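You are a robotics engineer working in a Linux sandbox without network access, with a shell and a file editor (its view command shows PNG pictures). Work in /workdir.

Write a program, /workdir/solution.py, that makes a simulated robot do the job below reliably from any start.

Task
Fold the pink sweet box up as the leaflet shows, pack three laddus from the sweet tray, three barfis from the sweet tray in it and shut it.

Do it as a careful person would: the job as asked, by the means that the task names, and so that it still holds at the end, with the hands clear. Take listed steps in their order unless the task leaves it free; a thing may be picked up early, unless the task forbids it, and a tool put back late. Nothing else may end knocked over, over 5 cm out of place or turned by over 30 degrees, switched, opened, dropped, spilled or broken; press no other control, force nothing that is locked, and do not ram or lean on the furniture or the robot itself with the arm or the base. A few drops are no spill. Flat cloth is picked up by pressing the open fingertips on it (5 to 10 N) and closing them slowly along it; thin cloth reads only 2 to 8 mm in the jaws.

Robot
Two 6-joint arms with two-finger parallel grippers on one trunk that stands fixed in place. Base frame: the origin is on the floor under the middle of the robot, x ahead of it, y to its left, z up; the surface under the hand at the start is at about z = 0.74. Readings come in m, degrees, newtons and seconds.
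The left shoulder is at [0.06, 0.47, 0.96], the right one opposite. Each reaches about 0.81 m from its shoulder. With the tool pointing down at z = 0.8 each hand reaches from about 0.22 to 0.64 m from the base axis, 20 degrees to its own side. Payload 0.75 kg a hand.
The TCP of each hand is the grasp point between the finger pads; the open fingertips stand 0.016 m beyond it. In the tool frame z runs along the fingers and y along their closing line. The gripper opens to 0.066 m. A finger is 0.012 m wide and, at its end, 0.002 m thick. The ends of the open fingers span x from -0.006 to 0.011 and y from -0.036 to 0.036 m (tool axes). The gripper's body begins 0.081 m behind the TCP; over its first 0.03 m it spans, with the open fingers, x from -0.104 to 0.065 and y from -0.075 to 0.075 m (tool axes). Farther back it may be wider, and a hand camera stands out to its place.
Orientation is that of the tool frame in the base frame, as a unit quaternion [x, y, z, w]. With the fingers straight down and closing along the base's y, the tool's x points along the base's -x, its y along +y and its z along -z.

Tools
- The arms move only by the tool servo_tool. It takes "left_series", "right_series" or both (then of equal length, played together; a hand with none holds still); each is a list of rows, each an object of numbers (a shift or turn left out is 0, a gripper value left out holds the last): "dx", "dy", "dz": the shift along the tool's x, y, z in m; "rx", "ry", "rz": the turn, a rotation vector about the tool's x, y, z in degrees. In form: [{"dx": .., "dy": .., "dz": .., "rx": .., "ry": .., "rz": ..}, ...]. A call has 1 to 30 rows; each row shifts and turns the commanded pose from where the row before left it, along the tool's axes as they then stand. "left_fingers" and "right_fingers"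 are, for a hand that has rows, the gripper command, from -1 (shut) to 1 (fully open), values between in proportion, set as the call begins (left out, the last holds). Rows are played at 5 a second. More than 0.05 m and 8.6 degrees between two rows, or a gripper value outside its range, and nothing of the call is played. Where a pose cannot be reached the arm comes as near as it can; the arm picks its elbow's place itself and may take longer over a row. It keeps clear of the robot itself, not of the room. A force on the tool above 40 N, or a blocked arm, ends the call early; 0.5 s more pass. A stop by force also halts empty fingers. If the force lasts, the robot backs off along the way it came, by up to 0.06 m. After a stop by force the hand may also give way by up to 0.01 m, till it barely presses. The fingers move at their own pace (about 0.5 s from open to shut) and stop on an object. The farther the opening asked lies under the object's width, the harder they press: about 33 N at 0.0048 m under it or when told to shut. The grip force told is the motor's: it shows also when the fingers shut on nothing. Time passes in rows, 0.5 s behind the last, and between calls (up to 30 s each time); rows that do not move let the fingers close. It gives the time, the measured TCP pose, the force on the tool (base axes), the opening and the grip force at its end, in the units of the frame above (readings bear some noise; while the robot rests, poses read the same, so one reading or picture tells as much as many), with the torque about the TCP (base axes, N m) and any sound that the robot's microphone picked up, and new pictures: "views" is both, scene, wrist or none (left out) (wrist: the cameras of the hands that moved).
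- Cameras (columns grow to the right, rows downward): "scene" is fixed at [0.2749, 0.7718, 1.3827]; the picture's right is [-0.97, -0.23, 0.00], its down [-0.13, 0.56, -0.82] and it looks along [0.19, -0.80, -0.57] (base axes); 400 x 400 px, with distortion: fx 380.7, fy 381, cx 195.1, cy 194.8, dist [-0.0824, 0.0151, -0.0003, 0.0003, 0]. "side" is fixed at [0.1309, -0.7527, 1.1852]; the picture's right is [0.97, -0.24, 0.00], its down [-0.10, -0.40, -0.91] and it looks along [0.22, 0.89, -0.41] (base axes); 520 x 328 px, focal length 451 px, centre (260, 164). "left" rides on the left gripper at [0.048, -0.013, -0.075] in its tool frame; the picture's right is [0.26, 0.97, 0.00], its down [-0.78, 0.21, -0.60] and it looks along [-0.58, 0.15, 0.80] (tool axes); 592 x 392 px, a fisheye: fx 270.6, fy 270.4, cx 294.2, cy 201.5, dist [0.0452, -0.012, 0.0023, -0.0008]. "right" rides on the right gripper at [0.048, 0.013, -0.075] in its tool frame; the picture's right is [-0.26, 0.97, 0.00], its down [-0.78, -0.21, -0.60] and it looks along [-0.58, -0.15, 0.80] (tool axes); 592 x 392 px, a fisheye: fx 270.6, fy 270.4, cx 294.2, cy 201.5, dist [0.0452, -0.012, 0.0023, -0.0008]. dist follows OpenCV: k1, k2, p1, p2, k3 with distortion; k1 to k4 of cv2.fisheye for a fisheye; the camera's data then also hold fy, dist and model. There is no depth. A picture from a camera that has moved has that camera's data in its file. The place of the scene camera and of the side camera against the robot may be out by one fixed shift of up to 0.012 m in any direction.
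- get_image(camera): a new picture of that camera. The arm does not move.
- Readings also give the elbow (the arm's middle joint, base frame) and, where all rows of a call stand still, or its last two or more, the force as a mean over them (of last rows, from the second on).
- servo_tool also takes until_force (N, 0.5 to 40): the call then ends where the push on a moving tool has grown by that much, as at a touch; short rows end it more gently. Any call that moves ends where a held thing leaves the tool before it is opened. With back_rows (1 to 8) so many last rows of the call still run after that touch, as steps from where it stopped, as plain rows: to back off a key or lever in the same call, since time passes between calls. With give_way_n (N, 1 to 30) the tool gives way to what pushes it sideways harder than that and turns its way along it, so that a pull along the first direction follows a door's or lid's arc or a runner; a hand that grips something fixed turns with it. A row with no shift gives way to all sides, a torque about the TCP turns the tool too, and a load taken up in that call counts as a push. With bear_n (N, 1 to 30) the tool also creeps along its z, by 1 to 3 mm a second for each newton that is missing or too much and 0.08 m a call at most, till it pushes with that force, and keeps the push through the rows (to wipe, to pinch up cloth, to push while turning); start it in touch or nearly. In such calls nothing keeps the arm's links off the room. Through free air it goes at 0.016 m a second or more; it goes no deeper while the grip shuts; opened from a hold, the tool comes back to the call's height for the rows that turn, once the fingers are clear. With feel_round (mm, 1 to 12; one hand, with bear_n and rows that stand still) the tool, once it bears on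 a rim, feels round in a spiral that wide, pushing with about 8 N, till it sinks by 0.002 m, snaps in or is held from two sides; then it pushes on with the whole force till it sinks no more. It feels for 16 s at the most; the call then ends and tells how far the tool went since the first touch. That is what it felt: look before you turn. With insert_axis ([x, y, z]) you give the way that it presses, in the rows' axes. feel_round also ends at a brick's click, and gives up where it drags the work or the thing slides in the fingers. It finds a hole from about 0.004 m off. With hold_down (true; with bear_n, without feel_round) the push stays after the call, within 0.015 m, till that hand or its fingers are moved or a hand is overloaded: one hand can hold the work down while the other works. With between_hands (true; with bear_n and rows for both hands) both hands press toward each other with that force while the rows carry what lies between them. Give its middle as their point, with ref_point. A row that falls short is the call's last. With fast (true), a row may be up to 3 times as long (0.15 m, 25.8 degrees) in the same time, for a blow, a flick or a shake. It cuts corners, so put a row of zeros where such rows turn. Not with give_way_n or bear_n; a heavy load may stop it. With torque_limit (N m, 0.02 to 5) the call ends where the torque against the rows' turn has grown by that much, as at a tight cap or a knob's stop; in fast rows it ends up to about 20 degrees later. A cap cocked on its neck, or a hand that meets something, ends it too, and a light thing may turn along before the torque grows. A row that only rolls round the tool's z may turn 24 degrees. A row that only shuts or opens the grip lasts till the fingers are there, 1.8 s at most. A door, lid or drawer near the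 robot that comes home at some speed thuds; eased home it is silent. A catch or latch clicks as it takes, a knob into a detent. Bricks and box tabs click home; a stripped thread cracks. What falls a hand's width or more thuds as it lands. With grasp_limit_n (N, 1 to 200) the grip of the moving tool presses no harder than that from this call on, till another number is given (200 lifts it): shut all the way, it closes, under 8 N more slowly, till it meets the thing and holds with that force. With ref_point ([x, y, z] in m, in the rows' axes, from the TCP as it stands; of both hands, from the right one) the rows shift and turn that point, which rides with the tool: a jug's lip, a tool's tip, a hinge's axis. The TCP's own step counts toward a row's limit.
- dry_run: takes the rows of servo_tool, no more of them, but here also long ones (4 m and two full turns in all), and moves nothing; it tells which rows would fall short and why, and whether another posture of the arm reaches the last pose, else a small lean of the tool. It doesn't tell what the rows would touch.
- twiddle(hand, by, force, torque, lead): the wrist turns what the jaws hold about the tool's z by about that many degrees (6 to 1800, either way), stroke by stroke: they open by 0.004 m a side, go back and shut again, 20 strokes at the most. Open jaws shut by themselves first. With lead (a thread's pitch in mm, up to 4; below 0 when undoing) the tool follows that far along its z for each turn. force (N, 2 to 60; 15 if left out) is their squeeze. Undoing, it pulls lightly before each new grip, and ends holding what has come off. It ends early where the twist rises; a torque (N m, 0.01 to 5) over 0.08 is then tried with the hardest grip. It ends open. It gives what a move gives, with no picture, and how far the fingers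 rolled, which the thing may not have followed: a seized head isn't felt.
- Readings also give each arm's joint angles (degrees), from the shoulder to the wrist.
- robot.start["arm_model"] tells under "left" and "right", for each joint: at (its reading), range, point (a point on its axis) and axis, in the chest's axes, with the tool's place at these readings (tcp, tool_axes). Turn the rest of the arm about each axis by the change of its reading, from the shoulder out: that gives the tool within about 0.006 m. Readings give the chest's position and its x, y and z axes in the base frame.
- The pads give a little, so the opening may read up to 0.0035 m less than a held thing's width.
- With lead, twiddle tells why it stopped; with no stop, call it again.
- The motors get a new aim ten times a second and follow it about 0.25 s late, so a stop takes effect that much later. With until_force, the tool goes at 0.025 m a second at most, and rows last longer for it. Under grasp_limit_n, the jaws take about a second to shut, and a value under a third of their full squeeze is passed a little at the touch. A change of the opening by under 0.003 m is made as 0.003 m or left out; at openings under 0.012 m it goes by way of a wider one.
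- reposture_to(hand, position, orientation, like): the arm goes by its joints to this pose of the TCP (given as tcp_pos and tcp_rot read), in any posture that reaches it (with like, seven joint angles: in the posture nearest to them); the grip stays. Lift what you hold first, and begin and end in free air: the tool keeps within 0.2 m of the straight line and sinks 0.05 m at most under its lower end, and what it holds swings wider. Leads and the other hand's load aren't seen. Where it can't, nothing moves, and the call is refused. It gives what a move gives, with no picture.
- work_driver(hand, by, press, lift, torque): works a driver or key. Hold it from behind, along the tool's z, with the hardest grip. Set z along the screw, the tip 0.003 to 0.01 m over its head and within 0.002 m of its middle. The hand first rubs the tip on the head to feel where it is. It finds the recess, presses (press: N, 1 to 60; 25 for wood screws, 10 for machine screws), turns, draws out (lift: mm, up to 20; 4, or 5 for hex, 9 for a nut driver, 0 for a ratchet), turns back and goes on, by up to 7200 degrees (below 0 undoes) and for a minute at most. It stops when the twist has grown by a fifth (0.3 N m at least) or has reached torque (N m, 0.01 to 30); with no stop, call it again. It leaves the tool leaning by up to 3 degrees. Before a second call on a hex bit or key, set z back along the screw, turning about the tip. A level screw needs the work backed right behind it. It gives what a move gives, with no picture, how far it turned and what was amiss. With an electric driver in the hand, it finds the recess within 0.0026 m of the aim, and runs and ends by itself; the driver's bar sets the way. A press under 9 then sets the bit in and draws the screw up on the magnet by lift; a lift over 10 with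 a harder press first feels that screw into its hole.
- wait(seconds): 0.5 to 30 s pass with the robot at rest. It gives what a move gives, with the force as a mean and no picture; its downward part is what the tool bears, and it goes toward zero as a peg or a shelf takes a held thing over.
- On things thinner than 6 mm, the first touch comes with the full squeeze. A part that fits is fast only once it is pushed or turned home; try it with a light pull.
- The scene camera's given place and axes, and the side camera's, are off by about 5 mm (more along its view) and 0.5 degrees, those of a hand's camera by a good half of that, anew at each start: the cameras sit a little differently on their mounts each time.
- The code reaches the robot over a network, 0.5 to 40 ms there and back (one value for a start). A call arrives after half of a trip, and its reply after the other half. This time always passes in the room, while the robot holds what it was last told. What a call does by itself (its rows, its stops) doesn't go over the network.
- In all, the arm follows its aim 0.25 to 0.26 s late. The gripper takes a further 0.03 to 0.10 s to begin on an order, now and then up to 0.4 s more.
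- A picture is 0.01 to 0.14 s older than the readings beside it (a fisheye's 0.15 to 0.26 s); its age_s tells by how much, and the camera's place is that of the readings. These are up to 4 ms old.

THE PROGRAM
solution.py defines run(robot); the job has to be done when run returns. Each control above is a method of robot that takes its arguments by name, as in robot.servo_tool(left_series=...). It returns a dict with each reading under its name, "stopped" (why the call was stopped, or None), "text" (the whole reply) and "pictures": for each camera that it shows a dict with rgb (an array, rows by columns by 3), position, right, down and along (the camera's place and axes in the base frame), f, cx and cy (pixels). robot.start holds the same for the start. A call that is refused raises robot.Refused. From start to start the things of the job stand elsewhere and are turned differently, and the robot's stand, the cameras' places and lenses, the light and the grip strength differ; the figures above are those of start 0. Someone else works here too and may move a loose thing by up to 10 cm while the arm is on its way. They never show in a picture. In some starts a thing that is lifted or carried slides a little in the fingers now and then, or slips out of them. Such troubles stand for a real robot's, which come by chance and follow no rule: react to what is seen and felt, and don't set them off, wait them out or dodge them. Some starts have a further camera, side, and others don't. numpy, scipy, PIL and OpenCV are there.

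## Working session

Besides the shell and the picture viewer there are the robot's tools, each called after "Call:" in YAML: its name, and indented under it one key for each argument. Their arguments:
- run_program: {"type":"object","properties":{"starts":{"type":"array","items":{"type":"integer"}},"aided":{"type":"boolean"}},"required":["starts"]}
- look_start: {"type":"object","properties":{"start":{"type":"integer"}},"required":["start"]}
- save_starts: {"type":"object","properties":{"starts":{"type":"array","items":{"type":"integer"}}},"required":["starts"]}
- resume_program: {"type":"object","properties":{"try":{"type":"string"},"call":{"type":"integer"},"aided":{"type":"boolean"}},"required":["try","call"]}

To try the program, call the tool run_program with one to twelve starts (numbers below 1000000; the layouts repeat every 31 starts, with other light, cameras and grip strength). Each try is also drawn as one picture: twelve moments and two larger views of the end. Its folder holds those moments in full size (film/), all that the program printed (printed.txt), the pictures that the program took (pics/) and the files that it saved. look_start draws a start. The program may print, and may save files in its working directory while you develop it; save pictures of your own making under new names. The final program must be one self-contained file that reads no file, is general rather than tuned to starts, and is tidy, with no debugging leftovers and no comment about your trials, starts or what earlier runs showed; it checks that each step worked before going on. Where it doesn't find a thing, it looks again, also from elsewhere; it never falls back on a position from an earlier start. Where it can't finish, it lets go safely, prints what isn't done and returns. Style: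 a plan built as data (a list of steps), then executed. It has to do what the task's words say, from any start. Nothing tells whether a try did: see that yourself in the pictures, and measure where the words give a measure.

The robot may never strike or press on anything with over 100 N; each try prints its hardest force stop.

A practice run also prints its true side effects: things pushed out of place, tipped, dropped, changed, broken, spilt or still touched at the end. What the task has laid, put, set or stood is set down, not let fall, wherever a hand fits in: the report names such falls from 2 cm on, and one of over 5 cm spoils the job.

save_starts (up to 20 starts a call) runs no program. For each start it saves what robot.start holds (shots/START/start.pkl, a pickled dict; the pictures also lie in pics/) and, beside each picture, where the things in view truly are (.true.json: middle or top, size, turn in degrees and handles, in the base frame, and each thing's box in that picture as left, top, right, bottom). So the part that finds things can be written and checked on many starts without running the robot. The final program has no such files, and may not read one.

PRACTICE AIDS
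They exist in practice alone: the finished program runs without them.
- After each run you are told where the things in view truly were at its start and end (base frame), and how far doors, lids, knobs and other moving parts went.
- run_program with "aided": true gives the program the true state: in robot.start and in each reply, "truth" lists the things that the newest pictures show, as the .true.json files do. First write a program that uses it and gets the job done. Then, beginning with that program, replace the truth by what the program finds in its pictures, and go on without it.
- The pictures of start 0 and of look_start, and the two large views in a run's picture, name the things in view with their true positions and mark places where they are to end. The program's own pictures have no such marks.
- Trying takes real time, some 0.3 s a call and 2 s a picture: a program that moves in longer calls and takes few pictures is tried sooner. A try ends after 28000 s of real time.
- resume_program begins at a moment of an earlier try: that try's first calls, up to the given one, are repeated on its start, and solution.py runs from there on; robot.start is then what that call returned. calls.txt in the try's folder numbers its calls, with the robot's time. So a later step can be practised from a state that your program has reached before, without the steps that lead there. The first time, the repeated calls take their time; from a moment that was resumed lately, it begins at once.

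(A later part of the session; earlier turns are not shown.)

Call:
run_program:
  starts: [15,16,17,18,19,20,21,22]
  aided: true

```text
start 15: the program ran to its end; ended at 1028 s after 416 calls; force stops 0; side effects: none; picture: runs/073_start15/film.png
truly, at the start (base frame, m): pink sweet box middle [0.358, 0.226, 0.741], turned -85.0 degrees; laddu middle [0.469, -0.077, 0.76], turned -172.0 degrees; pink sweet box inside top [0.359, 0.227, 0.743], turned -85.0 degrees; laddu middle [0.321, -0.097, 0.76], turned -92.0 degrees; laddu middle [0.395, -0.087, 0.76], turned -132.0 degrees; barfi middle [0.459, -0.001, 0.754], turned 94.0 degrees; barfi middle [0.385, -0.011, 0.754], turned 99.0 degrees; barfi middle [0.311, -0.021, 0.754], turned 104.0 degrees; pink sweet box front wall middle [0.266, 0.219, 0.741], turned to -0.0 degrees (shut 90.0, open 0.0); pink sweet box back wall middle [0.449, 0.234, 0.741], turned to -0.0 degrees (shut 90.0, open 0.0); pink sweet box right side middle [0.367, 0.113, 0.741], turned to 0.0 degrees (shut 90.0, open 0.0); pink sweet box wall top middle [0.24, 0.217, 0.741], turned to -0.0 degrees (shut 90.0, open 0.0); pink sweet box left side middle [0.348, 0.34, 0.741], turned to 0.0 degrees (shut 90.0, open 0.0); pink sweet box right front ear middle [0.273, 0.105, 0.741], turned to -0.0 degrees (shut 90.0, open 0.0); pink sweet box inner wall middle [0.215, 0.214, 0.741], turned to 0.0 degrees (shut 90.0, open 0.0); pink sweet box right back ear middle [0.458, 0.121, 0.741], turned to 0.0 degrees (shut 90.0, open 0.0)
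truly, at the end (base frame, m): pink sweet box middle [0.313, 0.118, 0.741], turned 5.0 degrees; laddu middle [0.259, 0.145, 0.759], turned -98.0 degrees; pink sweet box inside top [0.312, 0.12, 0.743], turned 5.0 degrees; laddu middle [0.359, 0.152, 0.759], turned -136.0 degrees; laddu middle [0.31, 0.148, 0.759], turned -178.0 degrees; barfi middle [0.263, 0.098, 0.753], turned 94.0 degrees; barfi middle [0.365, 0.108, 0.753], turned 98.0 degrees; barfi middle [0.314, 0.101, 0.753], turned 95.0 degrees; sweet tray middle [0.39, -0.046, 0.747], turned 97.0 degrees; pink sweet box wall top middle [0.318, 0.052, 0.787], turned to 85.7 degrees (shut 90.0, open 0.0); pink sweet box front wall middle [0.319, 0.049, 0.764], turned to 89.4 degrees (shut 90.0, open 0.0); pink sweet box lid flap middle [0.318, 0.06, 0.769], turned to 87.2 degrees (shut 90.0, open 0.0); pink sweet box right front ear middle [0.381, 0.058, 0.764], turned to 89.6 degrees (shut 90.0, open 0.0); pink sweet box inner wall middle [0.318, 0.056, 0.765], turned to 93.4 degrees (shut 90.0, open 0.0); pink sweet box left front ear middle [0.256, 0.047, 0.764], turned to 89.6 degrees (shut 90.0, open 0.0); pink sweet box back wall middle [0.306, 0.188, 0.764], turned to 87.2 degrees (shut 90.0, open 0.0)
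truly, parts that move: pink sweet box front wall turns from 90 (shut) to 0 (open) degrees: -0 at the start, -0 to 90.7 on the way, 89.4 at the end; pink sweet box back wall turns from 90 (shut) to 0 (open) degrees: -0 at the start, -0.7 to 91.1 on the way, 87.2 at the end; pink sweet box right side turns from 90 (shut) to 0 (open) degrees: 0 at the start, 0 to 137.1 on the way, 89.6 at the end; pink sweet box wall top turns from 90 (shut) to 0 (open) degrees: -0 at the start, -0 to 93.9 on the way, 85.7 at the end; pink sweet box left side turns from 90 (shut) to 0 (open) degrees: 0 at the start, 0 to 137.1 on the way, 88.9 at the end; pink sweet box right front ear turns from 90 (shut) to 0 (open) degrees: -0 at the start, -5.6 to 140.6 on the way, 89.6 at the end; pink sweet box inner wall turns from 90 (shut) to 0 (open) degrees: 0 at the start, 0 to 110.5 on the way, 93.4 at the end; pink sweet box right back ear turns from 90 (shut) to 0 (open) degrees: 0 at the start, -5.6 to 150.3 on the way, 89.4 at the end
The box is folded, packed and shut.

start 16: the program ran to its end; ended at 912 s after 410 calls; force stops 1, the hardest at 40 N; side effects: sw tray was pushed out of place; picture: runs/073_start16/film.png
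truly, at the start (base frame, m): pink sweet box middle [0.32, 0.212, 0.741], turned 49.0 degrees; laddu middle [0.339, -0.129, 0.76], turned -172.0 degrees; pink sweet box inside top [0.319, 0.213, 0.743], turned 49.0 degrees; laddu middle [0.363, -0.2, 0.76], turned 148.0 degrees; laddu middle [0.386, -0.271, 0.76], turned 108.0 degrees; barfi middle [0.412, -0.105, 0.754], turned 24.0 degrees; barfi middle [0.459, -0.247, 0.754], turned 14.0 degrees; barfi middle [0.435, -0.176, 0.754], turned 19.0 degrees; pink sweet box left front ear middle [0.316, 0.064, 0.741], turned to -0.0 degrees (shut 90.0, open 0.0); pink sweet box wall top middle [0.408, 0.134, 0.741], turned to -0.0 degrees (shut 90.0, open 0.0); pink sweet box front wall middle [0.389, 0.151, 0.741], turned to -0.0 degrees (shut 90.0, open 0.0); pink sweet box inner wall middle [0.428, 0.118, 0.741], turned to -0.0 degrees (shut 90.0, open 0.0); pink sweet box left side middle [0.245, 0.126, 0.741], turned to 0.0 degrees (shut 90.0, open 0.0); sweet tray middle [0.399, -0.188, 0.747], turned 18.0 degrees; pink sweet box left back ear middle [0.176, 0.186, 0.741], turned to 0.0 degrees (shut 90.0, open 0.0); pink sweet box right front ear middle [0.466, 0.236, 0.741], turned to -0.0 degrees (shut 90.0, open 0.0)
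truly, at the end (base frame, m): pink sweet box middle [0.391, 0.055, 0.742], turned -25.0 degrees; laddu middle [0.32, -0.225, 0.76], turned -103.0 degrees; pink sweet box inside top [0.392, 0.057, 0.743], turned -25.0 degrees; laddu middle [0.396, -0.229, 0.76], turned -143.0 degrees; laddu middle [0.471, -0.233, 0.76], turned 177.0 degrees; barfi middle [0.325, -0.153, 0.754], turned 95.0 degrees; barfi middle [0.475, -0.155, 0.754], turned 85.0 degrees; barfi middle [0.4, -0.154, 0.754], turned 90.0 degrees; pink sweet box inner wall middle [0.36, -0.013, 0.79], turned to 67.4 degrees (shut 90.0, open 0.0); pink sweet box wall top middle [0.351, -0.032, 0.781], turned to 44.1 degrees (shut 90.0, open 0.0); pink sweet box front wall middle [0.356, -0.02, 0.759], turned to 52.4 degrees (shut 90.0, open 0.0); pink sweet box left front ear middle [0.302, 0.022, 0.768], turned to 86.3 degrees (shut 90.0, open 0.0); pink sweet box left back ear middle [0.357, 0.156, 0.767], turned to 62.4 degrees (shut 90.0, open 0.0); pink sweet box left lid wing middle [0.372, 0.263, 0.742], turned to 1.4 degrees (shut 90.0, open 0.0); pink sweet box right front ear middle [0.422, -0.036, 0.767], turned to 81.8 degrees (shut 90.0, open 0.0); pink sweet box left side middle [0.305, 0.095, 0.764], turned to 81.3 degrees (shut 90.0, open 0.0)
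truly, parts that move: pink sweet box left front ear turns from 90 (shut) to 0 (open) degrees: -0 at the start, -4 to 146.1 on the way, 86.3 at the end; pink sweet box wall top turns from 90 (shut) to 0 (open) degrees: -0 at the start, -0 to 78 on the way, 44.1 at the end; pink sweet box front wall turns from 90 (shut) to 0 (open) degrees: -0 at the start, -0 to 90.7 on the way, 52.4 at the end; pink sweet box inner wall turns from 90 (shut) to 0 (open) degrees: -0 at the start, -0 to 115.7 on the way, 67.4 at the end; pink sweet box left side turns from 90 (shut) to 0 (open) degrees: 0 at the start, 0 to 136.4 on the way, 81.3 at the end; pink sweet box left back ear turns from 90 (shut) to 0 (open) degrees: 0 at the start, -4 to 131.7 on the way, 62.4 at the end; pink sweet box right front ear turns from 90 (shut) to 0 (open) degrees: -0 at the start, -6.3 to 137.2 on the way, 81.8 at the end; pink sweet box back wall turns from 90 (shut) to 0 (open) degrees: -0 at the start, -0.5 to 0.3 on the way, 0 at the end

start 17: the program ran to its end; ended at 965 s after 387 calls; force stops 0; side effects: none; picture: runs/073_start17/film.png
truly, at the start (base frame, m): pink sweet box middle [0.327, 0.087, 0.741], turned -89.0 degrees; laddu middle [0.428, -0.118, 0.76], turned 107.0 degrees; pink sweet box inside top [0.329, 0.087, 0.743], turned -89.0 degrees; laddu middle [0.361, -0.152, 0.76], turned 67.0 degrees; laddu middle [0.294, -0.186, 0.76], turned 27.0 degrees; barfi middle [0.462, -0.185, 0.754], turned -57.0 degrees; barfi middle [0.328, -0.254, 0.754], turned -67.0 degrees; barfi middle [0.395, -0.219, 0.754], turned -62.0 degrees; sweet tray middle [0.378, -0.186, 0.747], turned -63.0 degrees; pink sweet box right side middle [0.329,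 -0.027, 0.741], turned to 0.0 degrees (shut 90.0, open 0.0); pink sweet box right back ear middle [0.42, -0.026, 0.741], turned to 0.0 degrees (shut 90.0, open 0.0); pink sweet box back wall middle [0.419, 0.088, 0.741], turned to -0.0 degrees (shut 90.0, open 0.0); pink sweet box right front ear middle [0.234, -0.029, 0.741], turned to -0.0 degrees (shut 90.0, open 0.0); pink sweet box front wall middle [0.235, 0.085, 0.741], turned to -0.0 degrees (shut 90.0, open 0.0); pink sweet box wall top middle [0.209, 0.085, 0.741], turned to -0.0 degrees (shut 90.0, open 0.0); pink sweet box right lid wing middle [0.51, -0.014, 0.741], turned to 0.0 degrees (shut 90.0, open 0.0)
truly, at the end (base frame, m): pink sweet box middle [0.322, 0.037, 0.741], turned 3.0 degrees; laddu middle [0.272, 0.064, 0.759], turned 3.0 degrees; pink sweet box inside top [0.321, 0.039, 0.743], turned 3.0 degrees; laddu middle [0.368, 0.069, 0.759], turned 43.0 degrees; laddu middle [0.319, 0.069, 0.759], turned 83.0 degrees; barfi middle [0.27, 0.019, 0.753], turned -88.0 degrees; barfi middle [0.378, 0.031, 0.753], turned -82.0 degrees; barfi middle [0.321, 0.021, 0.753], turned -86.0 degrees; pink sweet box wall top middle [0.325, -0.029, 0.787], turned to 86.3 degrees (shut 90.0, open 0.0); sweet tray middle [0.38, -0.188, 0.747], turned -64.0 degrees; pink sweet box front wall middle [0.326, -0.032, 0.764], turned to 89.4 degrees (shut 90.0, open 0.0); pink sweet box lid flap middle [0.325, -0.021, 0.768], turned to 86.9 degrees (shut 90.0, open 0.0); pink sweet box inner wall middle [0.325, -0.025, 0.765], turned to 92.8 degrees (shut 90.0, open 0.0); pink sweet box right front ear middle [0.388, -0.025, 0.764], turned to 89.6 degrees (shut 90.0, open 0.0); pink sweet box left front ear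 middle [0.262, -0.032, 0.764], turned to 89.6 degrees (shut 90.0, open 0.0); pink sweet box lid middle [0.321, 0.044, 0.787], turned to 92.7 degrees (shut 90.0, open 0.0)
truly, parts that move: pink sweet box right side turns from 90 (shut) to 0 (open) degrees: 0 at the start, 0 to 137.6 on the way, 88.9 at the end; pink sweet box right back ear turns from 90 (shut) to 0 (open) degrees: 0 at the start, -6.5 to 154.5 on the way, 89.4 at the end; pink sweet box back wall turns from 90 (shut) to 0 (open) degrees: -0 at the start, -0.4 to 90.9 on the way, 87.2 at the end; pink sweet box right front ear turns from 90 (shut) to 0 (open) degrees: -0 at the start, -6.5 to 138.6 on the way, 89.6 at the end; pink sweet box front wall turns from 90 (shut) to 0 (open) degrees: -0 at the start, -0 to 90.7 on the way, 89.4 at the end; pink sweet box wall top turns from 90 (shut) to 0 (open) degrees: -0 at the start, -0 to 92.4 on the way, 86.3 at the end; pink sweet box right lid wing turns from 90 (shut) to 0 (open) degrees: 0 at the start, 0 to 172 on the way, 103.3 at the end; pink sweet box left side turns from 90 (shut) to 0 (open) degrees: 0 at the start, 0 to 137.8 on the way, 89 at the end
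The box is folded, packed and shut.

start 18: the program ran to its end; ended at 1002 s after 404 calls; force stops 0; side effects: none; picture: runs/073_start18/film.png
truly, at the start (base frame, m): pink sweet box middle [0.361, 0.283, 0.741], turned -69.0 degrees; laddu middle [0.396, -0.04, 0.76], turned 76.0 degrees; pink sweet box inside top [0.363, 0.284, 0.743], turned -69.0 degrees; laddu middle [0.456, 0.004, 0.76], turned 116.0 degrees; laddu middle [0.336, -0.085, 0.76], turned 36.0 degrees; barfi middle [0.381, -0.146, 0.754], turned -58.0 degrees; barfi middle [0.501, -0.057, 0.754], turned -48.0 degrees; barfi middle [0.441, -0.101, 0.754], turned -53.0 degrees; sweet tray middle [0.419, -0.071, 0.747], turned -54.0 degrees; pink sweet box front wall middle [0.276, 0.25, 0.741], turned to -0.0 degrees (shut 90.0, open 0.0); pink sweet box right side middle [0.403, 0.177, 0.741], turned to 0.0 degrees (shut 90.0, open 0.0); pink sweet box right front ear middle [0.315, 0.143, 0.741], turned to -0.0 degrees (shut 90.0, open 0.0); pink sweet box wall top middle [0.252, 0.241, 0.741], turned to -0.0 degrees (shut 90.0, open 0.0); pink sweet box inner wall middle [0.228, 0.231, 0.741], turned to 0.0 degrees (shut 90.0, open 0.0); pink sweet box back wall middle [0.447, 0.317, 0.741], turned to -0.0 degrees (shut 90.0, open 0.0); pink sweet box right back ear middle [0.487, 0.21, 0.741], turned to 0.0 degrees (shut 90.0, open 0.0)
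truly, at the end (base frame, m): pink sweet box middle [0.313, 0.113, 0.741], turned 4.0 degrees; laddu middle [0.262, 0.141, 0.759], turned 33.0 degrees; pink sweet box inside top [0.313, 0.115, 0.743], turned 4.0 degrees; laddu middle [0.36, 0.146, 0.759], turned 49.0 degrees; laddu middle [0.312, 0.143, 0.759], turned 95.0 degrees; barfi middle [0.263, 0.094, 0.753], turned -89.0 degrees; barfi middle [0.367, 0.102, 0.753], turned -84.0 degrees; barfi middle [0.314, 0.1, 0.753], turned -86.0 degrees; sweet tray middle [0.419, -0.069, 0.747], turned -54.0 degrees; pink sweet box wall top middle [0.318, 0.048, 0.787], turned to 87.3 degrees (shut 90.0, open 0.0); pink sweet box front wall middle [0.318, 0.044, 0.764], turned to 89.3 degrees (shut 90.0, open 0.0); pink sweet box right front ear middle [0.381, 0.052, 0.764], turned to 89.6 degrees (shut 90.0, open 0.0); pink sweet box inner wall middle [0.318, 0.051, 0.765], turned to 91.8 degrees (shut 90.0, open 0.0); pink sweet box lid flap middle [0.318, 0.056, 0.768], turned to 86.6 degrees (shut 90.0, open 0.0); pink sweet box left front ear middle [0.255, 0.043, 0.764], turned to 89.6 degrees (shut 90.0, open 0.0); pink sweet box back wall middle [0.308, 0.183, 0.764], turned to 87.3 degrees (shut 90.0, open 0.0)
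truly, parts that move: pink sweet box front wall turns from 90 (shut) to 0 (open) degrees: -0 at the start, -0 to 90.7 on the way, 89.3 at the end; pink sweet box right side turns from 90 (shut) to 0 (open) degrees: 0 at the start, 0 to 137.1 on the way, 89.6 at the end; pink sweet box right front ear turns from 90 (shut) to 0 (open) degrees: -0 at the start, -5.6 to 139.6 on the way, 89.6 at the end; pink sweet box wall top turns from 90 (shut) to 0 (open) degrees: -0 at the start, -0 to 94 on the way, 87.3 at the end; pink sweet box inner wall turns from 90 (shut) to 0 (open) degrees: 0 at the start, 0 to 110.5 on the way, 91.8 at the end; pink sweet box back wall turns from 90 (shut) to 0 (open) degrees: -0 at the start, -0.3 to 90.5 on the way, 87.3 at the end; pink sweet box right back ear turns from 90 (shut) to 0 (open) degrees: 0 at the start, -5.5 to 155.6 on the way, 89.4 at the end; pink sweet box left front ear turns from 90 (shut) to 0 (open) degrees: -0 at the start, -10.9 to 144.4 on the way, 89.6 at the end
The box is folded, packed and shut.

start 19: the program ran to its end; ended at 1002 s after 401 calls; force stops 0; side effects: none; picture: runs/073_start19/film.png
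truly, at the start (base frame, m): pink sweet box middle [0.411, 0.232, 0.741], turned -66.0 degrees; laddu middle [0.543, -0.045, 0.76], turned 75.0 degrees; pink sweet box inside top [0.413, 0.233, 0.743], turned -66.0 degrees; laddu middle [0.468, -0.039, 0.76], turned 35.0 degrees; laddu middle [0.393, -0.033, 0.76], turned -5.0 degrees; barfi middle [0.537, -0.121, 0.754], turned -89.0 degrees; barfi middle [0.387, -0.109, 0.754], turned -99.0 degrees; barfi middle [0.462, -0.115, 0.754], turned -94.0 degrees; pink sweet box front wall middle [0.328, 0.195, 0.741], turned to -0.0 degrees (shut 90.0, open 0.0); pink sweet box wall top middle [0.304, 0.185, 0.741], turned to -0.0 degrees (shut 90.0, open 0.0); pink sweet box inner wall middle [0.281, 0.174, 0.741], turned to 0.0 degrees (shut 90.0, open 0.0); pink sweet box right front ear middle [0.372, 0.09, 0.741], turned to -0.0 degrees (shut 90.0, open 0.0); pink sweet box right side middle [0.458, 0.128, 0.741], turned to 0.0 degrees (shut 90.0, open 0.0); pink sweet box left front ear middle [0.279, 0.298, 0.741], turned to -0.0 degrees (shut 90.0, open 0.0); pink sweet box left side middle [0.365, 0.337, 0.741], turned to 0.0 degrees (shut 90.0, open 0.0); pink sweet box back wall middle [0.495, 0.27, 0.741], turned to -0.0 degrees (shut 90.0, open 0.0)
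truly, at the end (base frame, m): pink sweet box middle [0.327, 0.1, 0.741], turned 5.0 degrees; laddu middle [0.275, 0.127, 0.759], turned 5.0 degrees; pink sweet box inside top [0.326, 0.102, 0.743], turned 5.0 degrees; laddu middle [0.372, 0.136, 0.759], turned 46.0 degrees; laddu middle [0.325, 0.13, 0.759], turned 84.0 degrees; barfi middle [0.279, 0.08, 0.753], turned -87.0 degrees; barfi middle [0.381, 0.094, 0.753], turned -80.0 degrees; barfi middle [0.33, 0.088, 0.753], turned -86.0 degrees; sweet tray middle [0.465, -0.076, 0.747], turned -95.0 degrees; pink sweet box wall top middle [0.333, 0.035, 0.787], turned to 83.9 degrees (shut 90.0, open 0.0); pink sweet box front wall middle [0.333, 0.031, 0.764], turned to 89.4 degrees (shut 90.0, open 0.0); pink sweet box right front ear middle [0.395, 0.041, 0.764], turned to 89.6 degrees (shut 90.0, open 0.0); pink sweet box lid flap middle [0.332, 0.043, 0.77], turned to 87.2 degrees (shut 90.0, open 0.0); pink sweet box inner wall middle [0.332, 0.038, 0.765], turned to 95.1 degrees (shut 90.0, open 0.0); pink sweet box left front ear middle [0.27, 0.029, 0.764], turned to 89.6 degrees (shut 90.0, open 0.0); pink sweet box lid middle [0.326, 0.108, 0.787], turned to 92.2 degrees (shut 90.0, open 0.0)
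truly, parts that move: pink sweet box front wall turns from 90 (shut) to 0 (open) degrees: -0 at the start, -0 to 90.7 on the way, 89.4 at the end; pink sweet box wall top turns from 90 (shut) to 0 (open) degrees: -0 at the start, -0 to 91.9 on the way, 83.9 at the end; pink sweet box inner wall turns from 90 (shut) to 0 (open) degrees: 0 at the start, 0 to 111 on the way, 95.1 at the end; pink sweet box right front ear turns from 90 (shut) to 0 (open) degrees: -0 at the start, -5 to 139.9 on the way, 89.6 at the end; pink sweet box right side turns from 90 (shut) to 0 (open) degrees: 0 at the start, 0 to 136.9 on the way, 89.5 at the end; pink sweet box left front ear turns from 90 (shut) to 0 (open) degrees: -0 at the start, -2.3 to 143.1 on the way, 89.6 at the end; pink sweet box left side turns from 90 (shut) to 0 (open) degrees: 0 at the start, 0 to 135.5 on the way, 89.1 at the end; pink sweet box back wall turns from 90 (shut) to 0 (open) degrees: -0 at the start, -0.4 to 90.6 on the way, 87.2 at the end
The box is folded, packed and shut.

start 20: the program ran to its end; ended at 1055 s after 430 calls; force stops 0; side effects: none; picture: runs/073_start20/film.png
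truly, at the start (base frame, m): pink sweet box middle [0.337, 0.192, 0.741], turned -85.0 degrees; laddu middle [0.405, -0.083, 0.76], turned -37.0 degrees; pink sweet box inside top [0.339, 0.192, 0.743], turned -85.0 degrees; laddu middle [0.525, -0.173, 0.76], turned 43.0 degrees; laddu middle [0.465, -0.128, 0.76], turned 3.0 degrees; barfi middle [0.419, -0.188, 0.754], turned -126.0 degrees; barfi middle [0.359, -0.143, 0.754], turned -131.0 degrees; barfi middle [0.479, -0.234, 0.754], turned -121.0 degrees; pink sweet box right side middle [0.348, 0.078, 0.741], turned to 0.0 degrees (shut 90.0, open 0.0); pink sweet box right front ear middle [0.254, 0.069, 0.741], turned to -0.0 degrees (shut 90.0, open 0.0); pink sweet box right back ear middle [0.438, 0.087, 0.741], turned to 0.0 degrees (shut 90.0, open 0.0); pink sweet box front wall middle [0.246, 0.183, 0.741], turned to -0.0 degrees (shut 90.0, open 0.0); pink sweet box back wall middle [0.428, 0.2, 0.741], turned to -0.0 degrees (shut 90.0, open 0.0); pink sweet box wall top middle [0.22, 0.181, 0.741], turned to -0.0 degrees (shut 90.0, open 0.0); pink sweet box inner wall middle [0.195, 0.178, 0.741], turned to 0.0 degrees (shut 90.0, open 0.0); pink sweet box right lid wing middle [0.527, 0.105, 0.741], turned to 0.0 degrees (shut 90.0, open 0.0)
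truly, at the end (base frame, m): pink sweet box middle [0.324, 0.058, 0.741], turned 3.0 degrees; laddu middle [0.273, 0.087, 0.759], turned -2.0 degrees; pink sweet box inside top [0.324, 0.06, 0.743], turned 3.0 degrees; laddu middle [0.369, 0.088, 0.759], turned 40.0 degrees; laddu middle [0.322, 0.088, 0.759], turned 82.0 degrees; barfi middle [0.269, 0.045, 0.753], turned -90.0 degrees; barfi middle [0.375, 0.048, 0.753], turned -85.0 degrees; barfi middle [0.323, 0.043, 0.753], turned -87.0 degrees; pink sweet box wall top middle [0.328, -0.008, 0.787], turned to 87.4 degrees (shut 90.0, open 0.0); sweet tray middle [0.441, -0.157, 0.747], turned -126.0 degrees; pink sweet box lid flap middle [0.328, 0.001, 0.774], turned to 88.5 degrees (shut 90.0, open 0.0); pink sweet box front wall middle [0.328, -0.011, 0.764], turned to 89.3 degrees (shut 90.0, open 0.0); pink sweet box right front ear middle [0.391, -0.004, 0.764], turned to 89.6 degrees (shut 90.0, open 0.0); pink sweet box inner wall middle [0.328, -0.004, 0.765], turned to 91.7 degrees (shut 90.0, open 0.0); pink sweet box left front ear middle [0.265, -0.011, 0.764], turned to 89.6 degrees (shut 90.0, open 0.0); pink sweet box lid middle [0.324, 0.066, 0.789], turned to 90.6 degrees (shut 90.0, open 0.0)
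truly, parts that move: pink sweet box right side turns from 90 (shut) to 0 (open) degrees: 0 at the start, 0 to 139.3 on the way, 89.7 at the end; pink sweet box right front ear turns from 90 (shut) to 0 (open) degrees: -0 at the start, -10.1 to 144.8 on the way, 89.6 at the end; pink sweet box right back ear turns from 90 (shut) to 0 (open) degrees: 0 at the start, -10.1 to 157.7 on the way, 89.3 at the end; pink sweet box front wall turns from 90 (shut) to 0 (open) degrees: -0 at the start, -0 to 90.7 on the way, 89.3 at the end; pink sweet box back wall turns from 90 (shut) to 0 (open) degrees: -0 at the start, -0.5 to 90.7 on the way, 87 at the end; pink sweet box wall top turns from 90 (shut) to 0 (open) degrees: -0 at the start, -0 to 94 on the way, 87.4 at the end; pink sweet box inner wall turns from 90 (shut) to 0 (open) degrees: 0 at the start, 0 to 110.5 on the way, 91.7 at the end; pink sweet box right lid wing turns from 90 (shut) to 0 (open) degrees: 0 at the start, 0 to 170.8 on the way, 100.7 at the end
The box is folded, packed and shut.

start 21: the program ran to its end; ended at 1009 s after 411 calls; force stops 0; side effects: none; picture: runs/073_start21/film.png
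truly, at the start (base frame, m): pink sweet box middle [0.35, 0.176, 0.741], turned -77.0 degrees; laddu middle [0.297, -0.047, 0.76], turned 7.0 degrees; pink sweet box inside top [0.352, 0.177, 0.743], turned -77.0 degrees; laddu middle [0.446, -0.029, 0.76], turned 87.0 degrees; laddu middle [0.371, -0.038, 0.76], turned 47.0 degrees; barfi middle [0.38, -0.113, 0.754], turned -82.0 degrees; barfi middle [0.455, -0.105, 0.754], turned -77.0 degrees; barfi middle [0.306, -0.122, 0.754], turned -87.0 degrees; sweet tray middle [0.376, -0.076, 0.747], turned -83.0 degrees; pink sweet box back wall middle [0.439, 0.196, 0.741], turned to -0.0 degrees (shut 90.0, open 0.0); pink sweet box right side middle [0.375, 0.065, 0.741], turned to 0.0 degrees (shut 90.0, open 0.0); pink sweet box right back ear middle [0.464, 0.085, 0.741], turned to 0.0 degrees (shut 90.0, open 0.0); pink sweet box front wall middle [0.26, 0.156, 0.741], turned to -0.0 degrees (shut 90.0, open 0.0); pink sweet box left side middle [0.325, 0.288, 0.741], turned to 0.0 degrees (shut 90.0, open 0.0); pink sweet box left back ear middle [0.414, 0.307, 0.741], turned to 0.0 degrees (shut 90.0, open 0.0); pink sweet box lid middle [0.524, 0.215, 0.741], turned to -0.0 degrees (shut 90.0, open 0.0)
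truly, at the end (base frame, m): pink sweet box middle [0.325, 0.096, 0.741], turned 3.0 degrees; laddu middle [0.273, 0.122, 0.759], turned 0.0 degrees; pink sweet box inside top [0.325, 0.097, 0.743], turned 3.0 degrees; laddu middle [0.371, 0.127, 0.759], turned 42.0 degrees; laddu middle [0.323, 0.126, 0.759], turned 81.0 degrees; barfi middle [0.274, 0.077, 0.753], turned -87.0 degrees; barfi middle [0.375, 0.085, 0.753], turned -83.0 degrees; barfi middle [0.323, 0.082, 0.753], turned -87.0 degrees; sweet tray middle [0.378, -0.077, 0.747], turned -83.0 degrees; pink sweet box wall top middle [0.328, 0.03, 0.787], turned to 87.6 degrees (shut 90.0, open 0.0); pink sweet box front wall middle [0.328, 0.026, 0.764], turned to 89.3 degrees (shut 90.0, open 0.0); pink sweet box inner wall middle [0.328, 0.033, 0.765], turned to 91.5 degrees (shut 90.0, open 0.0); pink sweet box lid flap middle [0.328, 0.038, 0.768], turned to 86.8 degrees (shut 90.0, open 0.0); pink sweet box right front ear middle [0.391, 0.033, 0.764], turned to 89.6 degrees (shut 90.0, open 0.0); pink sweet box left front ear middle [0.265, 0.026, 0.764], turned to 89.6 degrees (shut 90.0, open 0.0); pink sweet box lid middle [0.324, 0.103, 0.786], turned to 92.7 degrees (shut 90.0, open 0.0)
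truly, parts that move: pink sweet box back wall turns from 90 (shut) to 0 (open) degrees: -0 at the start, -0.5 to 90.8 on the way, 87.3 at the end; pink sweet box right side turns from 90 (shut) to 0 (open) degrees: 0 at the start, -0.1 to 135.4 on the way, 89.5 at the end; pink sweet box right back ear turns from 90 (shut) to 0 (open) degrees: 0 at the start, -2.1 to 161.9 on the way, 89.9 at the end; pink sweet box front wall turns from 90 (shut) to 0 (open) degrees: -0 at the start, -0 to 90.7 on the way, 89.3 at the end; pink sweet box left side turns from 90 (shut) to 0 (open) degrees: 0 at the start, 0 to 136.9 on the way, 89 at the end; pink sweet box left back ear turns from 90 (shut) to 0 (open) degrees: 0 at the start, -5.1 to 149.3 on the way, 89.4 at the end; pink sweet box lid turns from 90 (shut) to 0 (open) degrees: -0 at the start, -0.1 to 92.7 on the way, 92.7 at the end; pink sweet box wall top turns from 90 (shut) to 0 (open) degrees: -0 at the start, -0 to 94 on the way, 87.6 at the end
The box is folded, packed and shut.

start 22: the program ran to its end; ended at 1008 s after 404 calls; force stops 0; side effects: none; picture: runs/073_start22/film.png
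truly, at the start (base frame, m): pink sweet box middle [0.366, 0.217, 0.741], turned -110.0 degrees; laddu middle [0.417, -0.061, 0.76], turned 154.0 degrees; pink sweet box inside top [0.367, 0.217, 0.743], turned -110.0 degrees; laddu middle [0.376, -0.205, 0.76], turned 74.0 degrees; laddu middle [0.397, -0.133, 0.76], turned 114.0 degrees; barfi middle [0.49, -0.082, 0.754], turned -10.0 degrees; barfi middle [0.449, -0.226, 0.754], turned -20.0 degrees; barfi middle [0.47, -0.154, 0.754], turned -15.0 degrees; pink sweet box right side middle [0.326, 0.11, 0.741], turned to 0.0 degrees (shut 90.0, open 0.0); pink sweet box right front ear middle [0.238, 0.143, 0.741], turned to -0.0 degrees (shut 90.0, open 0.0); pink sweet box right back ear middle [0.412, 0.079, 0.741], turned to 0.0 degrees (shut 90.0, open 0.0); sweet tray middle [0.433, -0.144, 0.747], turned -16.0 degrees; pink sweet box front wall middle [0.28, 0.249, 0.741], turned to -0.0 degrees (shut 90.0, open 0.0); pink sweet box wall top middle [0.255, 0.258, 0.741], turned to -0.0 degrees (shut 90.0, open 0.0); pink sweet box inner wall middle [0.232, 0.267, 0.741], turned to 0.0 degrees (shut 90.0, open 0.0); pink sweet box back wall middle [0.452, 0.185, 0.741], turned to -0.0 degrees (shut 90.0, open 0.0)
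truly, at the end (base frame, m): pink sweet box middle [0.336, 0.076, 0.741], turned 4.0 degrees; laddu middle [0.284, 0.106, 0.759], turned 6.0 degrees; pink sweet box inside top [0.336, 0.078, 0.743], turned 4.0 degrees; laddu middle [0.382, 0.109, 0.759], turned 45.0 degrees; laddu middle [0.335, 0.105, 0.759], turned 86.0 degrees; barfi middle [0.286, 0.058, 0.753], turned -88.0 degrees; barfi middle [0.387, 0.065, 0.753], turned -84.0 degrees; barfi middle [0.337, 0.06, 0.753], turned -86.0 degrees; sweet tray middle [0.434, -0.147, 0.747], turned -17.0 degrees; pink sweet box wall top middle [0.341, 0.01, 0.787], turned to 86.3 degrees (shut 90.0, open 0.0); pink sweet box front wall middle [0.341, 0.007, 0.764], turned to 89.4 degrees (shut 90.0, open 0.0); pink sweet box lid flap middle [0.34, 0.019, 0.77], turned to 87.3 degrees (shut 90.0, open 0.0); pink sweet box inner wall middle [0.341, 0.014, 0.765], turned to 92.7 degrees (shut 90.0, open 0.0); pink sweet box right front ear middle [0.404, 0.015, 0.764], turned to 89.6 degrees (shut 90.0, open 0.0); pink sweet box left front ear middle [0.278, 0.006, 0.764], turned to 89.6 degrees (shut 90.0, open 0.0); pink sweet box lid middle [0.336, 0.083, 0.787], turned to 92.1 degrees (shut 90.0, open 0.0)
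truly, parts that move: pink sweet box right side turns from 90 (shut) to 0 (open) degrees: 0 at the start, 0 to 138 on the way, 89.5 at the end; pink sweet box right front ear turns from 90 (shut) to 0 (open) degrees: -0 at the start, -7.5 to 142.5 on the way, 89.6 at the end; pink sweet box right back ear turns from 90 (shut) to 0 (open) degrees: 0 at the start, -7.5 to 154.4 on the way, 89.4 at the end; pink sweet box front wall turns from 90 (shut) to 0 (open) degrees: -0 at the start, -0 to 90.7 on the way, 89.4 at the end; pink sweet box wall top turns from 90 (shut) to 0 (open) degrees: -0 at the start, -0 to 93.9 on the way, 86.3 at the end; pink sweet box inner wall turns from 90 (shut) to 0 (open) degrees: 0 at the start, 0 to 110.5 on the way, 92.7 at the end; pink sweet box back wall turns from 90 (shut) to 0 (open) degrees: -0 at the start, -0.9 to 90.7 on the way, 87.2 at the end; pink sweet box left side turns from 90 (shut) to 0 (open) degrees: 0 at the start, 0 to 136.9 on the way, 88.9 at the end
The box is folded, packed and shut.
```

```bash
cd /workdir; ./tb 073 170; ./rl 073_start16 | tail -22 | cut -c1-200; ./st 073_start16 12 13 220 | tail -22; ls runs/073_start16; cat runs/073_start16/printed.txt | tail
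```

```text
## 073_start15 END 416 1028s cpu 45 {
## 073_start16 END 410 912s cpu 41 {'
2: !! TROUBLE stopped in row 27 (left hand): the force on the tool passed its limit at 40 N (the readings are from after the stop); the commanded pose is now the measured
2: !! TROUBLE it does not look right afterwards 
12: !! TROUBLE it does not look right afterwards 
12: !! TROUBLE it does not look right afterwards 
12: !! TROUBLE it does not look right afterwards 
12: !! TROUBLE it does not look right afterwards 
## 073_start17 END 387 965s cpu 43 {'
## 073_start18 END 404 1002s cpu 45 {
## 073_start19 END 401 1002s cpu 45 {
## 073_start20 END 430 1055s cpu 47 {
4: !! TROUBLE the right side slips off the fingertip fold_side
4: !! TROUBLE it does not look right afterwards 
## 073_start21 END 411 1009s cpu 45 {
## 073_start22 END 404 1008s cpu 48 {
14: !! TROUBLE the box is not where it was fold_flaps>raise_lid>clasp>hover>sight_box
14: !! TROUBLE it does not look right afterwards 
R1 e3.0,-2.8,-4.5 F-0,-9,-2 o42.7/2  fr89 feR93 
R3 e3.4,-2.3,-2.6 F-0,-10,5 o40.9/4  in70 
R2 e3.3,-2.1,-0.6 F-0,-9,7 o38.8/3  in82 
R2 e1.8,-3.6,-5.5 F-0,-2,0 o34.3/0 [336,133,742,-17] in92 fr88 top51 feR89 sR86 STOP
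R2 e1.2,-4.1,-7.5 F0,-3,2 o28.7/1  in98 top58 
R1 e0.2,-3.8,-8.1 F-0,-5,2 o23.8/1 [336,132,741,-18] in102 top60 sR87 
R5 e-3.2,-4.2,-12.4 F-1,-4,0 o8.0/33 [333,130,742,-20] fr90 in114 top66 
fold_front R12 e5.1,-2.8,0.4 F-2,-2,4 o8.0/33 [390,55,743,-24,t1] 
fold_front R1 e5.0,-1.2,0.4 F1,1,4 o8.0/33 [391,55,743,-25,t1] 
  follow_box err -1.0,-5.0,-1.0 -> err 3.2,-7.7,-0.9
  sight_box (394,49,-25.5) moved -0.7,1.8,0.4 err 2.5,-6.9,-0.5 m110 s0.44 m116 s0.49
lock_front L4 e1.7,0.1,1.6 F-0,0,1  
lock_front R3 e4.7,-0.6,-0.1 F1,-1,2 o8.8/11  
lock_front L8 e1.0,-0.4,4.6 F-0,1,26 [391,55,742,-25] in111 top69 
lock_front R3 e1.3,-1.4,-0.9 F-0,-0,1 o50.4/0  in104 sL88 
lock_front L4 e1.0,-0.6,4.6 F-0,1,32  
lock_front>wait  in102 
lock_front>rise L2 e0.9,-6.0,6.3 F1,-1,3  top54 in71 fr86 sL85 sR85 
lock_front>rise L3 e-2.1,-1.9,-0.2 F0,0,-1  in67 feR82 top44 fr52 feL86 sR83 sL81 
 fit_box (394,49,-25.5) err 3.0,-6.2,-0.5 m471 s0.84 fr 51/52.4 top 47/44.1 in 66/67.4 fr 51/52.4 top 47/44.1 in 66/67.4 beL 62/62.4 beR 7
it does not look right afterwards 
912s cpu 41 {'feL': 86, 'top': 44, 'fr': 52, 'in': 67, 'sL': 81, 'beL': 62, 'feR': 82, 'bk': 0, 'lid': 0, 'sR': 83, 'beR': 74, 'wR':
394 881s fold_front>roll_front>let_go L3 e1.8,-1.1,3.3 F2,-1,-1 o24.8/0  
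395 884s fold_front R12 e5.1,-2.8,0.4 F-2,-2,4 o8.0/33 [390,55,743,-24,t1] 
396 885s fold_front R1 e5.0,-1.2,0.4 F1,1,4 o8.0/33 [391,55,743,-25,t1] 
    follow_box err -1.0,-5.0,-1.0 -> err 3.2,-7.7,-0.9
397 888s fold_front>lock_front>hover L12 e1.5,0.9,3.2 F-0,-1,1 [391,56,743,-25,t1] 
    sight_box (394,49,-25.5) moved -0.7,1.8,0.4 err 2.5,-6.9,-0.5 m110 s0.44 m116 s0.49
398 890s fold_front>lock_front L4 e1.7,0.1,1.6 F-0,0,1  
399 891s fold_front>lock_front R3 e4.7,-0.6,-0.1 F1,-1,2 o8.8/11  
400 893s fold_front>lock_front L8 e1.0,-0.4,4.6 F-0,1,26 [391,55,742,-25] in111 top69 
401 894s fold_front>lock_front R3 e1.3,-1.4,-0.9 F-0,-0,1 o50.4/0  in104 sL88 
402 896s fold_front>lock_front L4 e1.0,-0.6,4.6 F-0,1,32  
403 896s fold_front>lock_front>let_go R2 e-0.0,-1.6,0.1 F1,1,-1 o50.4/0  top71 
404 898s fold_front>lock_front>let_go R4 e-0.4,-2.1,-1.2 F0,0,-1 o50.4/0  
405 901s fold_front>lock_front>wait  in102 
406 902s fold_front>lock_front>rise L2 e0.9,-6.0,6.3 F1,-1,3  top54 in71 fr86 sL85 sR85 
407 903s fold_front>lock_front>rise L3 e-2.1,-1.9,-0.2 F0,0,-1  in67 feR82 top44 fr52 feL86 sR83 sL81 
408 907s inspect>watch L16 e-0.1,-1.6,1.1 F2,-1,-0 o65.8/0 R16 e-0.8,1.4,1.3 F1,3,0 o66.1/0  
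   fit_box (394,49,-25.5) err 3.0,-6.2,-0.5 m471 s0.84 fr 51/52.4 top 47/44.1 in 66/67.4 fr 51/52.4 top 47/44.1 in 66/67.4 beL 62/62.4 beR 75/? 2.7s
!! TROUBLE it does not look right afterwards 
409 911s stand_back L2 e-0.3,-0.4,0.1 F2,-0,-1 o65.8/0  
410 912s stand_back R2 e-0.8,0.1,1.0 F-0,1,-1 o66.1/0  
END 410 912s cpu 41 {'feL': 86, 'top': 44, 'fr': 52, 'in': 67, 'sL': 81, 'beL': 62, 'feR': 82, 'bk': 0, 'lid': 0, 'sR': 83, 'beR': 74, 'wR': 0, 'tk': 0, 'wL': 1}
calls.txt
film
film.png
log.txt
pics
printed.txt
sightings0.pkl
sightings1.pkl
solution.py
state_000.pkl
state_016.pkl
state_024.pkl
state_105.pkl
state_124.pkl
state_148.pkl
state_163.pkl
state_177.pkl
state_198.pkl
state_212.pkl
state_218.pkl
state_224.pkl
state_241.pkl
state_410.pkl
vision.pkl
```

```bash
cd /workdir; ./st 073_start16 12 13 200 | grep -v "stand_back\|let_go\|>rise" | awk '/sight_box|follow_box|fit_box|lock_front|fold_front R|TROUBLE|R5 |hover/' | cut -c1-190 | sed 's/fold_front>//' | head -90
```

```text
242 611s roll_front>take_wall>hover L13 e-1.9,1.1,-2.6 F-0,1,-0 o37.8/0 R13 e-0.5,-0.8,1.5 F1,2,-0 o66.1/0  
    sight_box (344,129,-24.1) moved -0.1,-1.2,-0.2 err 4.8,-5.7,-1.1 m53 s0.89
246 620s roll_front>raise_flat_front>hover R16 e-2.1,0.1,-1.9 F0,-3,0 o66.1/0  
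    sight_box (344,129,-24.1) moved 0.0,0.0,0.0 err 3.8,-4.7,-1.1 m16 s0.75 m13 s0.75
    follow_box err -0.2,-9.7,-3.1 -> err 2.7,-6.2,-1.7
263 645s roll_front R5 e0.1,3.4,45.9 F-2,-30,-14 o10.1/33 [348,137,783,-20,t22] in112 top68 
266 651s fold_front R15 e11.0,-6.7,-13.2 F2,5,-1 o8.0/31 [400,45,790,-27,t2] in112 top68 
267 652s fold_front R1 e-0.6,-3.9,-12.4 F1,-0,-2 o8.0/31 [389,53,791,-26,t3] 
    follow_box err 1.0,-3.0,0.0 -> err -2.0,-8.0,-0.2
268 655s lock_front>hover L13 e0.4,-2.4,4.6 F-0,-0,4 [394,50,789,-26,t6] 
    sight_box (387,45,-26.2) moved 0.0,0.0,0.0 err -7.0,-5.0,-0.2 m21 s0.11 m134 s0.70
269 656s lock_front L4 e-0.7,-3.7,3.5 F-1,-1,5 [401,47,787,-26,t25] 
270 657s lock_front R3 e4.1,-3.7,-11.7 F2,3,-3 o8.8/12 [401,48,788,-26,t27] 
271 660s lock_front L8 e-2.2,-3.0,4.4 F-2,2,26 [401,49,790,-26,t30] 
272 661s lock_front R3 e-2.5,-1.8,-10.5 F-0,1,-0 o50.4/0 [399,49,792,-27,t32] in80 sL88 
273 662s lock_front L4 e-5.1,-5.3,2.2 F-2,-3,27 [399,49,793,-27,t33] 
276 668s lock_front>wait  
   fit_box (425,44,-37.3) err 3.7,-6.6,-1.3 m492 s0.86 fr 49/51.3 top 42/38.4 in 63/65.0 fr 49/51.3 top 42/38.4 in 63/65.0 beL 63/62.7 beR 74/? 2.5s
!! TROUBLE it does not look right afterwards 
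282 682s bring>shift_box>take_wall>hover L14 e1.0,1.1,-2.2 F-3,0,1 o37.8/0  
    sight_box (423,45,-37.5) moved -1.7,0.4,-0.2 err 2.0,-6.2,-1.5 m71 s0.93
   fit_box (337,123,-20.2) err 3.7,-4.3,-1.2 m539 s0.86 0.1s
289 700s roll_front>take_wall>hover L14 e-0.4,1.2,-1.2 F-1,0,1 o37.8/0 R14 e-0.8,0.4,-0.4 F2,2,-1 o66.1/0  
    sight_box (335,123,-20.9) moved -1.7,-0.2,-0.7 err 2.0,-4.5,-1.9 m49 s0.92
293 708s roll_front>raise_curled_front>hover R13 e-1.3,1.1,-0.0 F1,-2,1 o66.1/0  
    sight_box (338,123,-20.7) moved 2.8,0.0,0.2 err 5.8,-4.4,-0.7 m140 s0.99
295 712s roll_front>raise_curled_front R5 e1.4,-1.8,-0.9 F-0,-7,2 o66.1/0 [333,128,741,-20] in63 fr90 feR94 
    follow_box err 1.8,-8.4,-2.7 -> err 3.4,-6.4,-1.9
306 724s roll_front R5 e-1.6,-4.0,-10.5 F-2,-3,-0 o8.0/33 [332,128,742,-20] fr90 in114 top66 
309 729s fold_front R11 e10.7,-3.9,-0.9 F-3,-2,5 o8.0/33 [395,52,742,-25] 
310 730s fold_front R1 e10.5,-3.8,-1.3 F-1,-4,4 o8.0/33  
    follow_box err -5.0,-2.0,-1.0 -> err 3.9,-9.2,-1.1
311 732s lock_front>hover L12 e0.4,-0.3,-0.1 F1,0,1 [395,52,741,-25] 
    sight_box (397,46,-25.9) moved -1.9,3.0,0.3 err 2.0,-6.3,-0.9 m108 s0.48
312 734s lock_front L4 e-0.3,1.9,0.1 F-0,-0,1  
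313 735s lock_front R3 e9.3,-1.7,-1.4 F2,1,5 o8.8/12 [395,53,741,-26] 
314 737s lock_front L8 e-0.1,1.9,4.6 F-4,3,29 [395,53,742,-26,t1] in111 top69 
315 739s lock_front R3 e6.8,-2.1,-2.7 F0,-0,3 o50.0/0 [395,53,742,-26] in108 
316 740s lock_front L4 e0.1,2.2,4.6 F-3,3,33  
319 746s lock_front>wait [395,52,742,-25] 
   fit_box (403,50,-26.9) err 4.1,-5.8,-0.9 m457 s0.85 fr 46/52.2 top 39/41.4 in 48/67.9 fr 46/52.2 top 39/41.4 in 48/67.9 beL 64/62.5 beR 76/? 2.5s
!! TROUBLE it does not look right afterwards 
325 760s bring>shift_box>take_wall>hover L16 e2.0,0.7,-0.8 F-2,1,1 o37.8/0  
    sight_box (400,49,-27.1) moved -3.4,-1.2,-0.3 err 0.7,-7.0,-1.1 m51 s0.85
   fit_box (337,124,-20.3) err 4.1,-4.0,-0.3 m495 s0.82 0.1s
332 776s roll_front>take_wall>hover L13 e-1.4,1.0,-2.5 F1,-1,1 o37.8/0 R13 e-0.5,-0.2,0.9 F2,2,0 o66.1/0  
    sight_box (335,124,-20.9) moved -1.9,0.0,-0.5 err 2.2,-4.0,-0.9 m49 s0.93
336 785s roll_front>raise_curled_front>hover R13 e0.8,-1.0,-1.5 F1,-3,2 o66.1/0  
    sight_box (338,126,-20.7) moved 3.1,2.1,0.1 err 8.3,-1.9,-0.7 m132 s0.89
338 788s roll_front>raise_curled_front R5 e2.6,-2.9,-3.0 F0,-8,0 o66.1/0 [333,130,742,-19] top38 in64 fr90 feR94 
    follow_box err 2.3,-7.9,-3.7 -> err 4.6,-5.0,-2.7
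349 802s roll_front R5 e0.7,-3.4,-8.3 F-1,1,1 o8.0/33 [335,132,744,-19,t1] fr90 in116 top64 
352 807s fold_front R12 e9.2,-3.3,-1.1 F-2,-3,5 o8.0/33 [395,52,744,-25,t2] 
353 807s fold_front R1 e9.0,-3.0,-1.4 F-0,-3,4 o8.0/33 [395,52,744,-25,t1] 
    follow_box err -5.0,-2.0,-1.0 -> err 2.9,-8.1,-1.2
354 810s lock_front>hover L12 e-1.2,-0.5,0.9 F-0,0,1 [396,53,743,-26,t1] 
    sight_box (398,46,-26.2) moved -0.2,2.3,0.0 err 1.7,-6.9,-0.2 m117 s0.65
355 812s lock_front L4 e0.7,-1.1,2.3 F-0,-0,1  
356 813s lock_front R3 e7.5,-1.7,-3.2 F1,-4,4 o8.8/12 [395,53,741,-26] 
357 815s lock_front L8 e0.3,-0.2,4.9 F-3,2,25 [395,53,742,-26] in112 top68 
358 816s lock_front R3 e6.3,-1.4,-4.5 F1,-1,4 o49.7/0 [395,54,741,-25] in81 top72 
359 818s lock_front L4 e0.3,-0.3,4.5 F0,-1,29  in80 top74 
362 824s lock_front>wait  top78 
   fit_box (402,52,-26.7) err 3.7,-5.5,-0.7 m473 s0.83 fr 50/52.4 top 42/44.3 in 48/66.7 fr 50/52.4 top 42/44.3 in 48/66.7 beL 64/62.5 beR 76/? 2.7s
!! TROUBLE it does not look right afterwards 
368 838s bring>shift_box>take_wall>hover L15 e0.6,0.3,-1.0 F-2,-0,1 o37.8/0  
    sight_box (399,50,-27.0) moved -3.2,-1.2,-0.4 err 0.5,-6.7,-1.0 m46 s0.81
   fit_box (337,123,-20.1) err 4.2,-4.3,-1.1 m497 s0.84 0.1s
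375 854s roll_front>take_wall>hover L13 e1.2,-0.4,-2.7 F1,1,2 o37.8/0 R13 e-1.9,0.0,0.0 F2,1,0 o65.8/0  
    sight_box (336,123,-20.8) moved -1.6,0.5,-0.6 err 2.6,-3.8,-1.8 m46 s0.89
379 863s roll_front>raise_curled_front>hover R13 e-1.0,0.5,-1.4 F-0,-2,1 o65.8/0  
    sight_box (338,124,-20.6) moved 2.0,0.4,0.2 err 6.5,-3.5,-0.6 m135 s0.89
381 867s roll_front>raise_curled_front R5 e2.9,-1.9,-1.4 F0,-5,2 o66.1/1 [333,129,742,-19] top40 in64 fr90 feR94 
    follow_box err 1.5,-8.5,-3.6 -> err 3.6,-5.6,-2.5
392 879s roll_front R5 e-3.2,-4.2,-12.4 F-1,-4,0 o8.0/33 [333,130,742,-20] fr90 in114 top66 
395 884s fold_front R12 e5.1,-2.8,0.4 F-2,-2,4 o8.0/33 [390,55,743,-24,t1] 
396 885s fold_front R1 e5.0,-1.2,0.4 F1,1,4 o8.0/33 [391,55,743,-25,t1] 
    follow_box err -1.0,-5.0,-1.0 -> err 3.2,-7.7,-0.9
397 888s lock_front>hover L12 e1.5,0.9,3.2 F-0,-1,1 [391,56,743,-25,t1] 
    sight_box (394,49,-25.5) moved -0.7,1.8,0.4 err 2.5,-6.9,-0.5 m110 s0.44 m116 s0.49
398 890s lock_front L4 e1.7,0.1,1.6 F-0,0,1  
399 891s lock_front R3 e4.7,-0.6,-0.1 F1,-1,2 o8.8/11  
400 893s lock_front L8 e1.0,-0.4,4.6 F-0,1,26 [391,55,742,-25] in111 top69 
401 894s lock_front R3 e1.3,-1.4,-0.9 F-0,-0,1 o50.4/0  in104 sL88 
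402 896s lock_front L4 e1.0,-0.6,4.6 F-0,1,32  
405 901s lock_front>wait  in102 
   fit_box (394,49,-25.5) err 3.0,-6.2,-0.5 m471 s0.84 fr 51/52.4 top 47/44.1 in 66/67.4 fr 51/52.4 top 47/44.1 in 66/67.4 beL 62/62.4 beR 75/? 2.7s
!! TROUBLE it does not look right afterwards 
```

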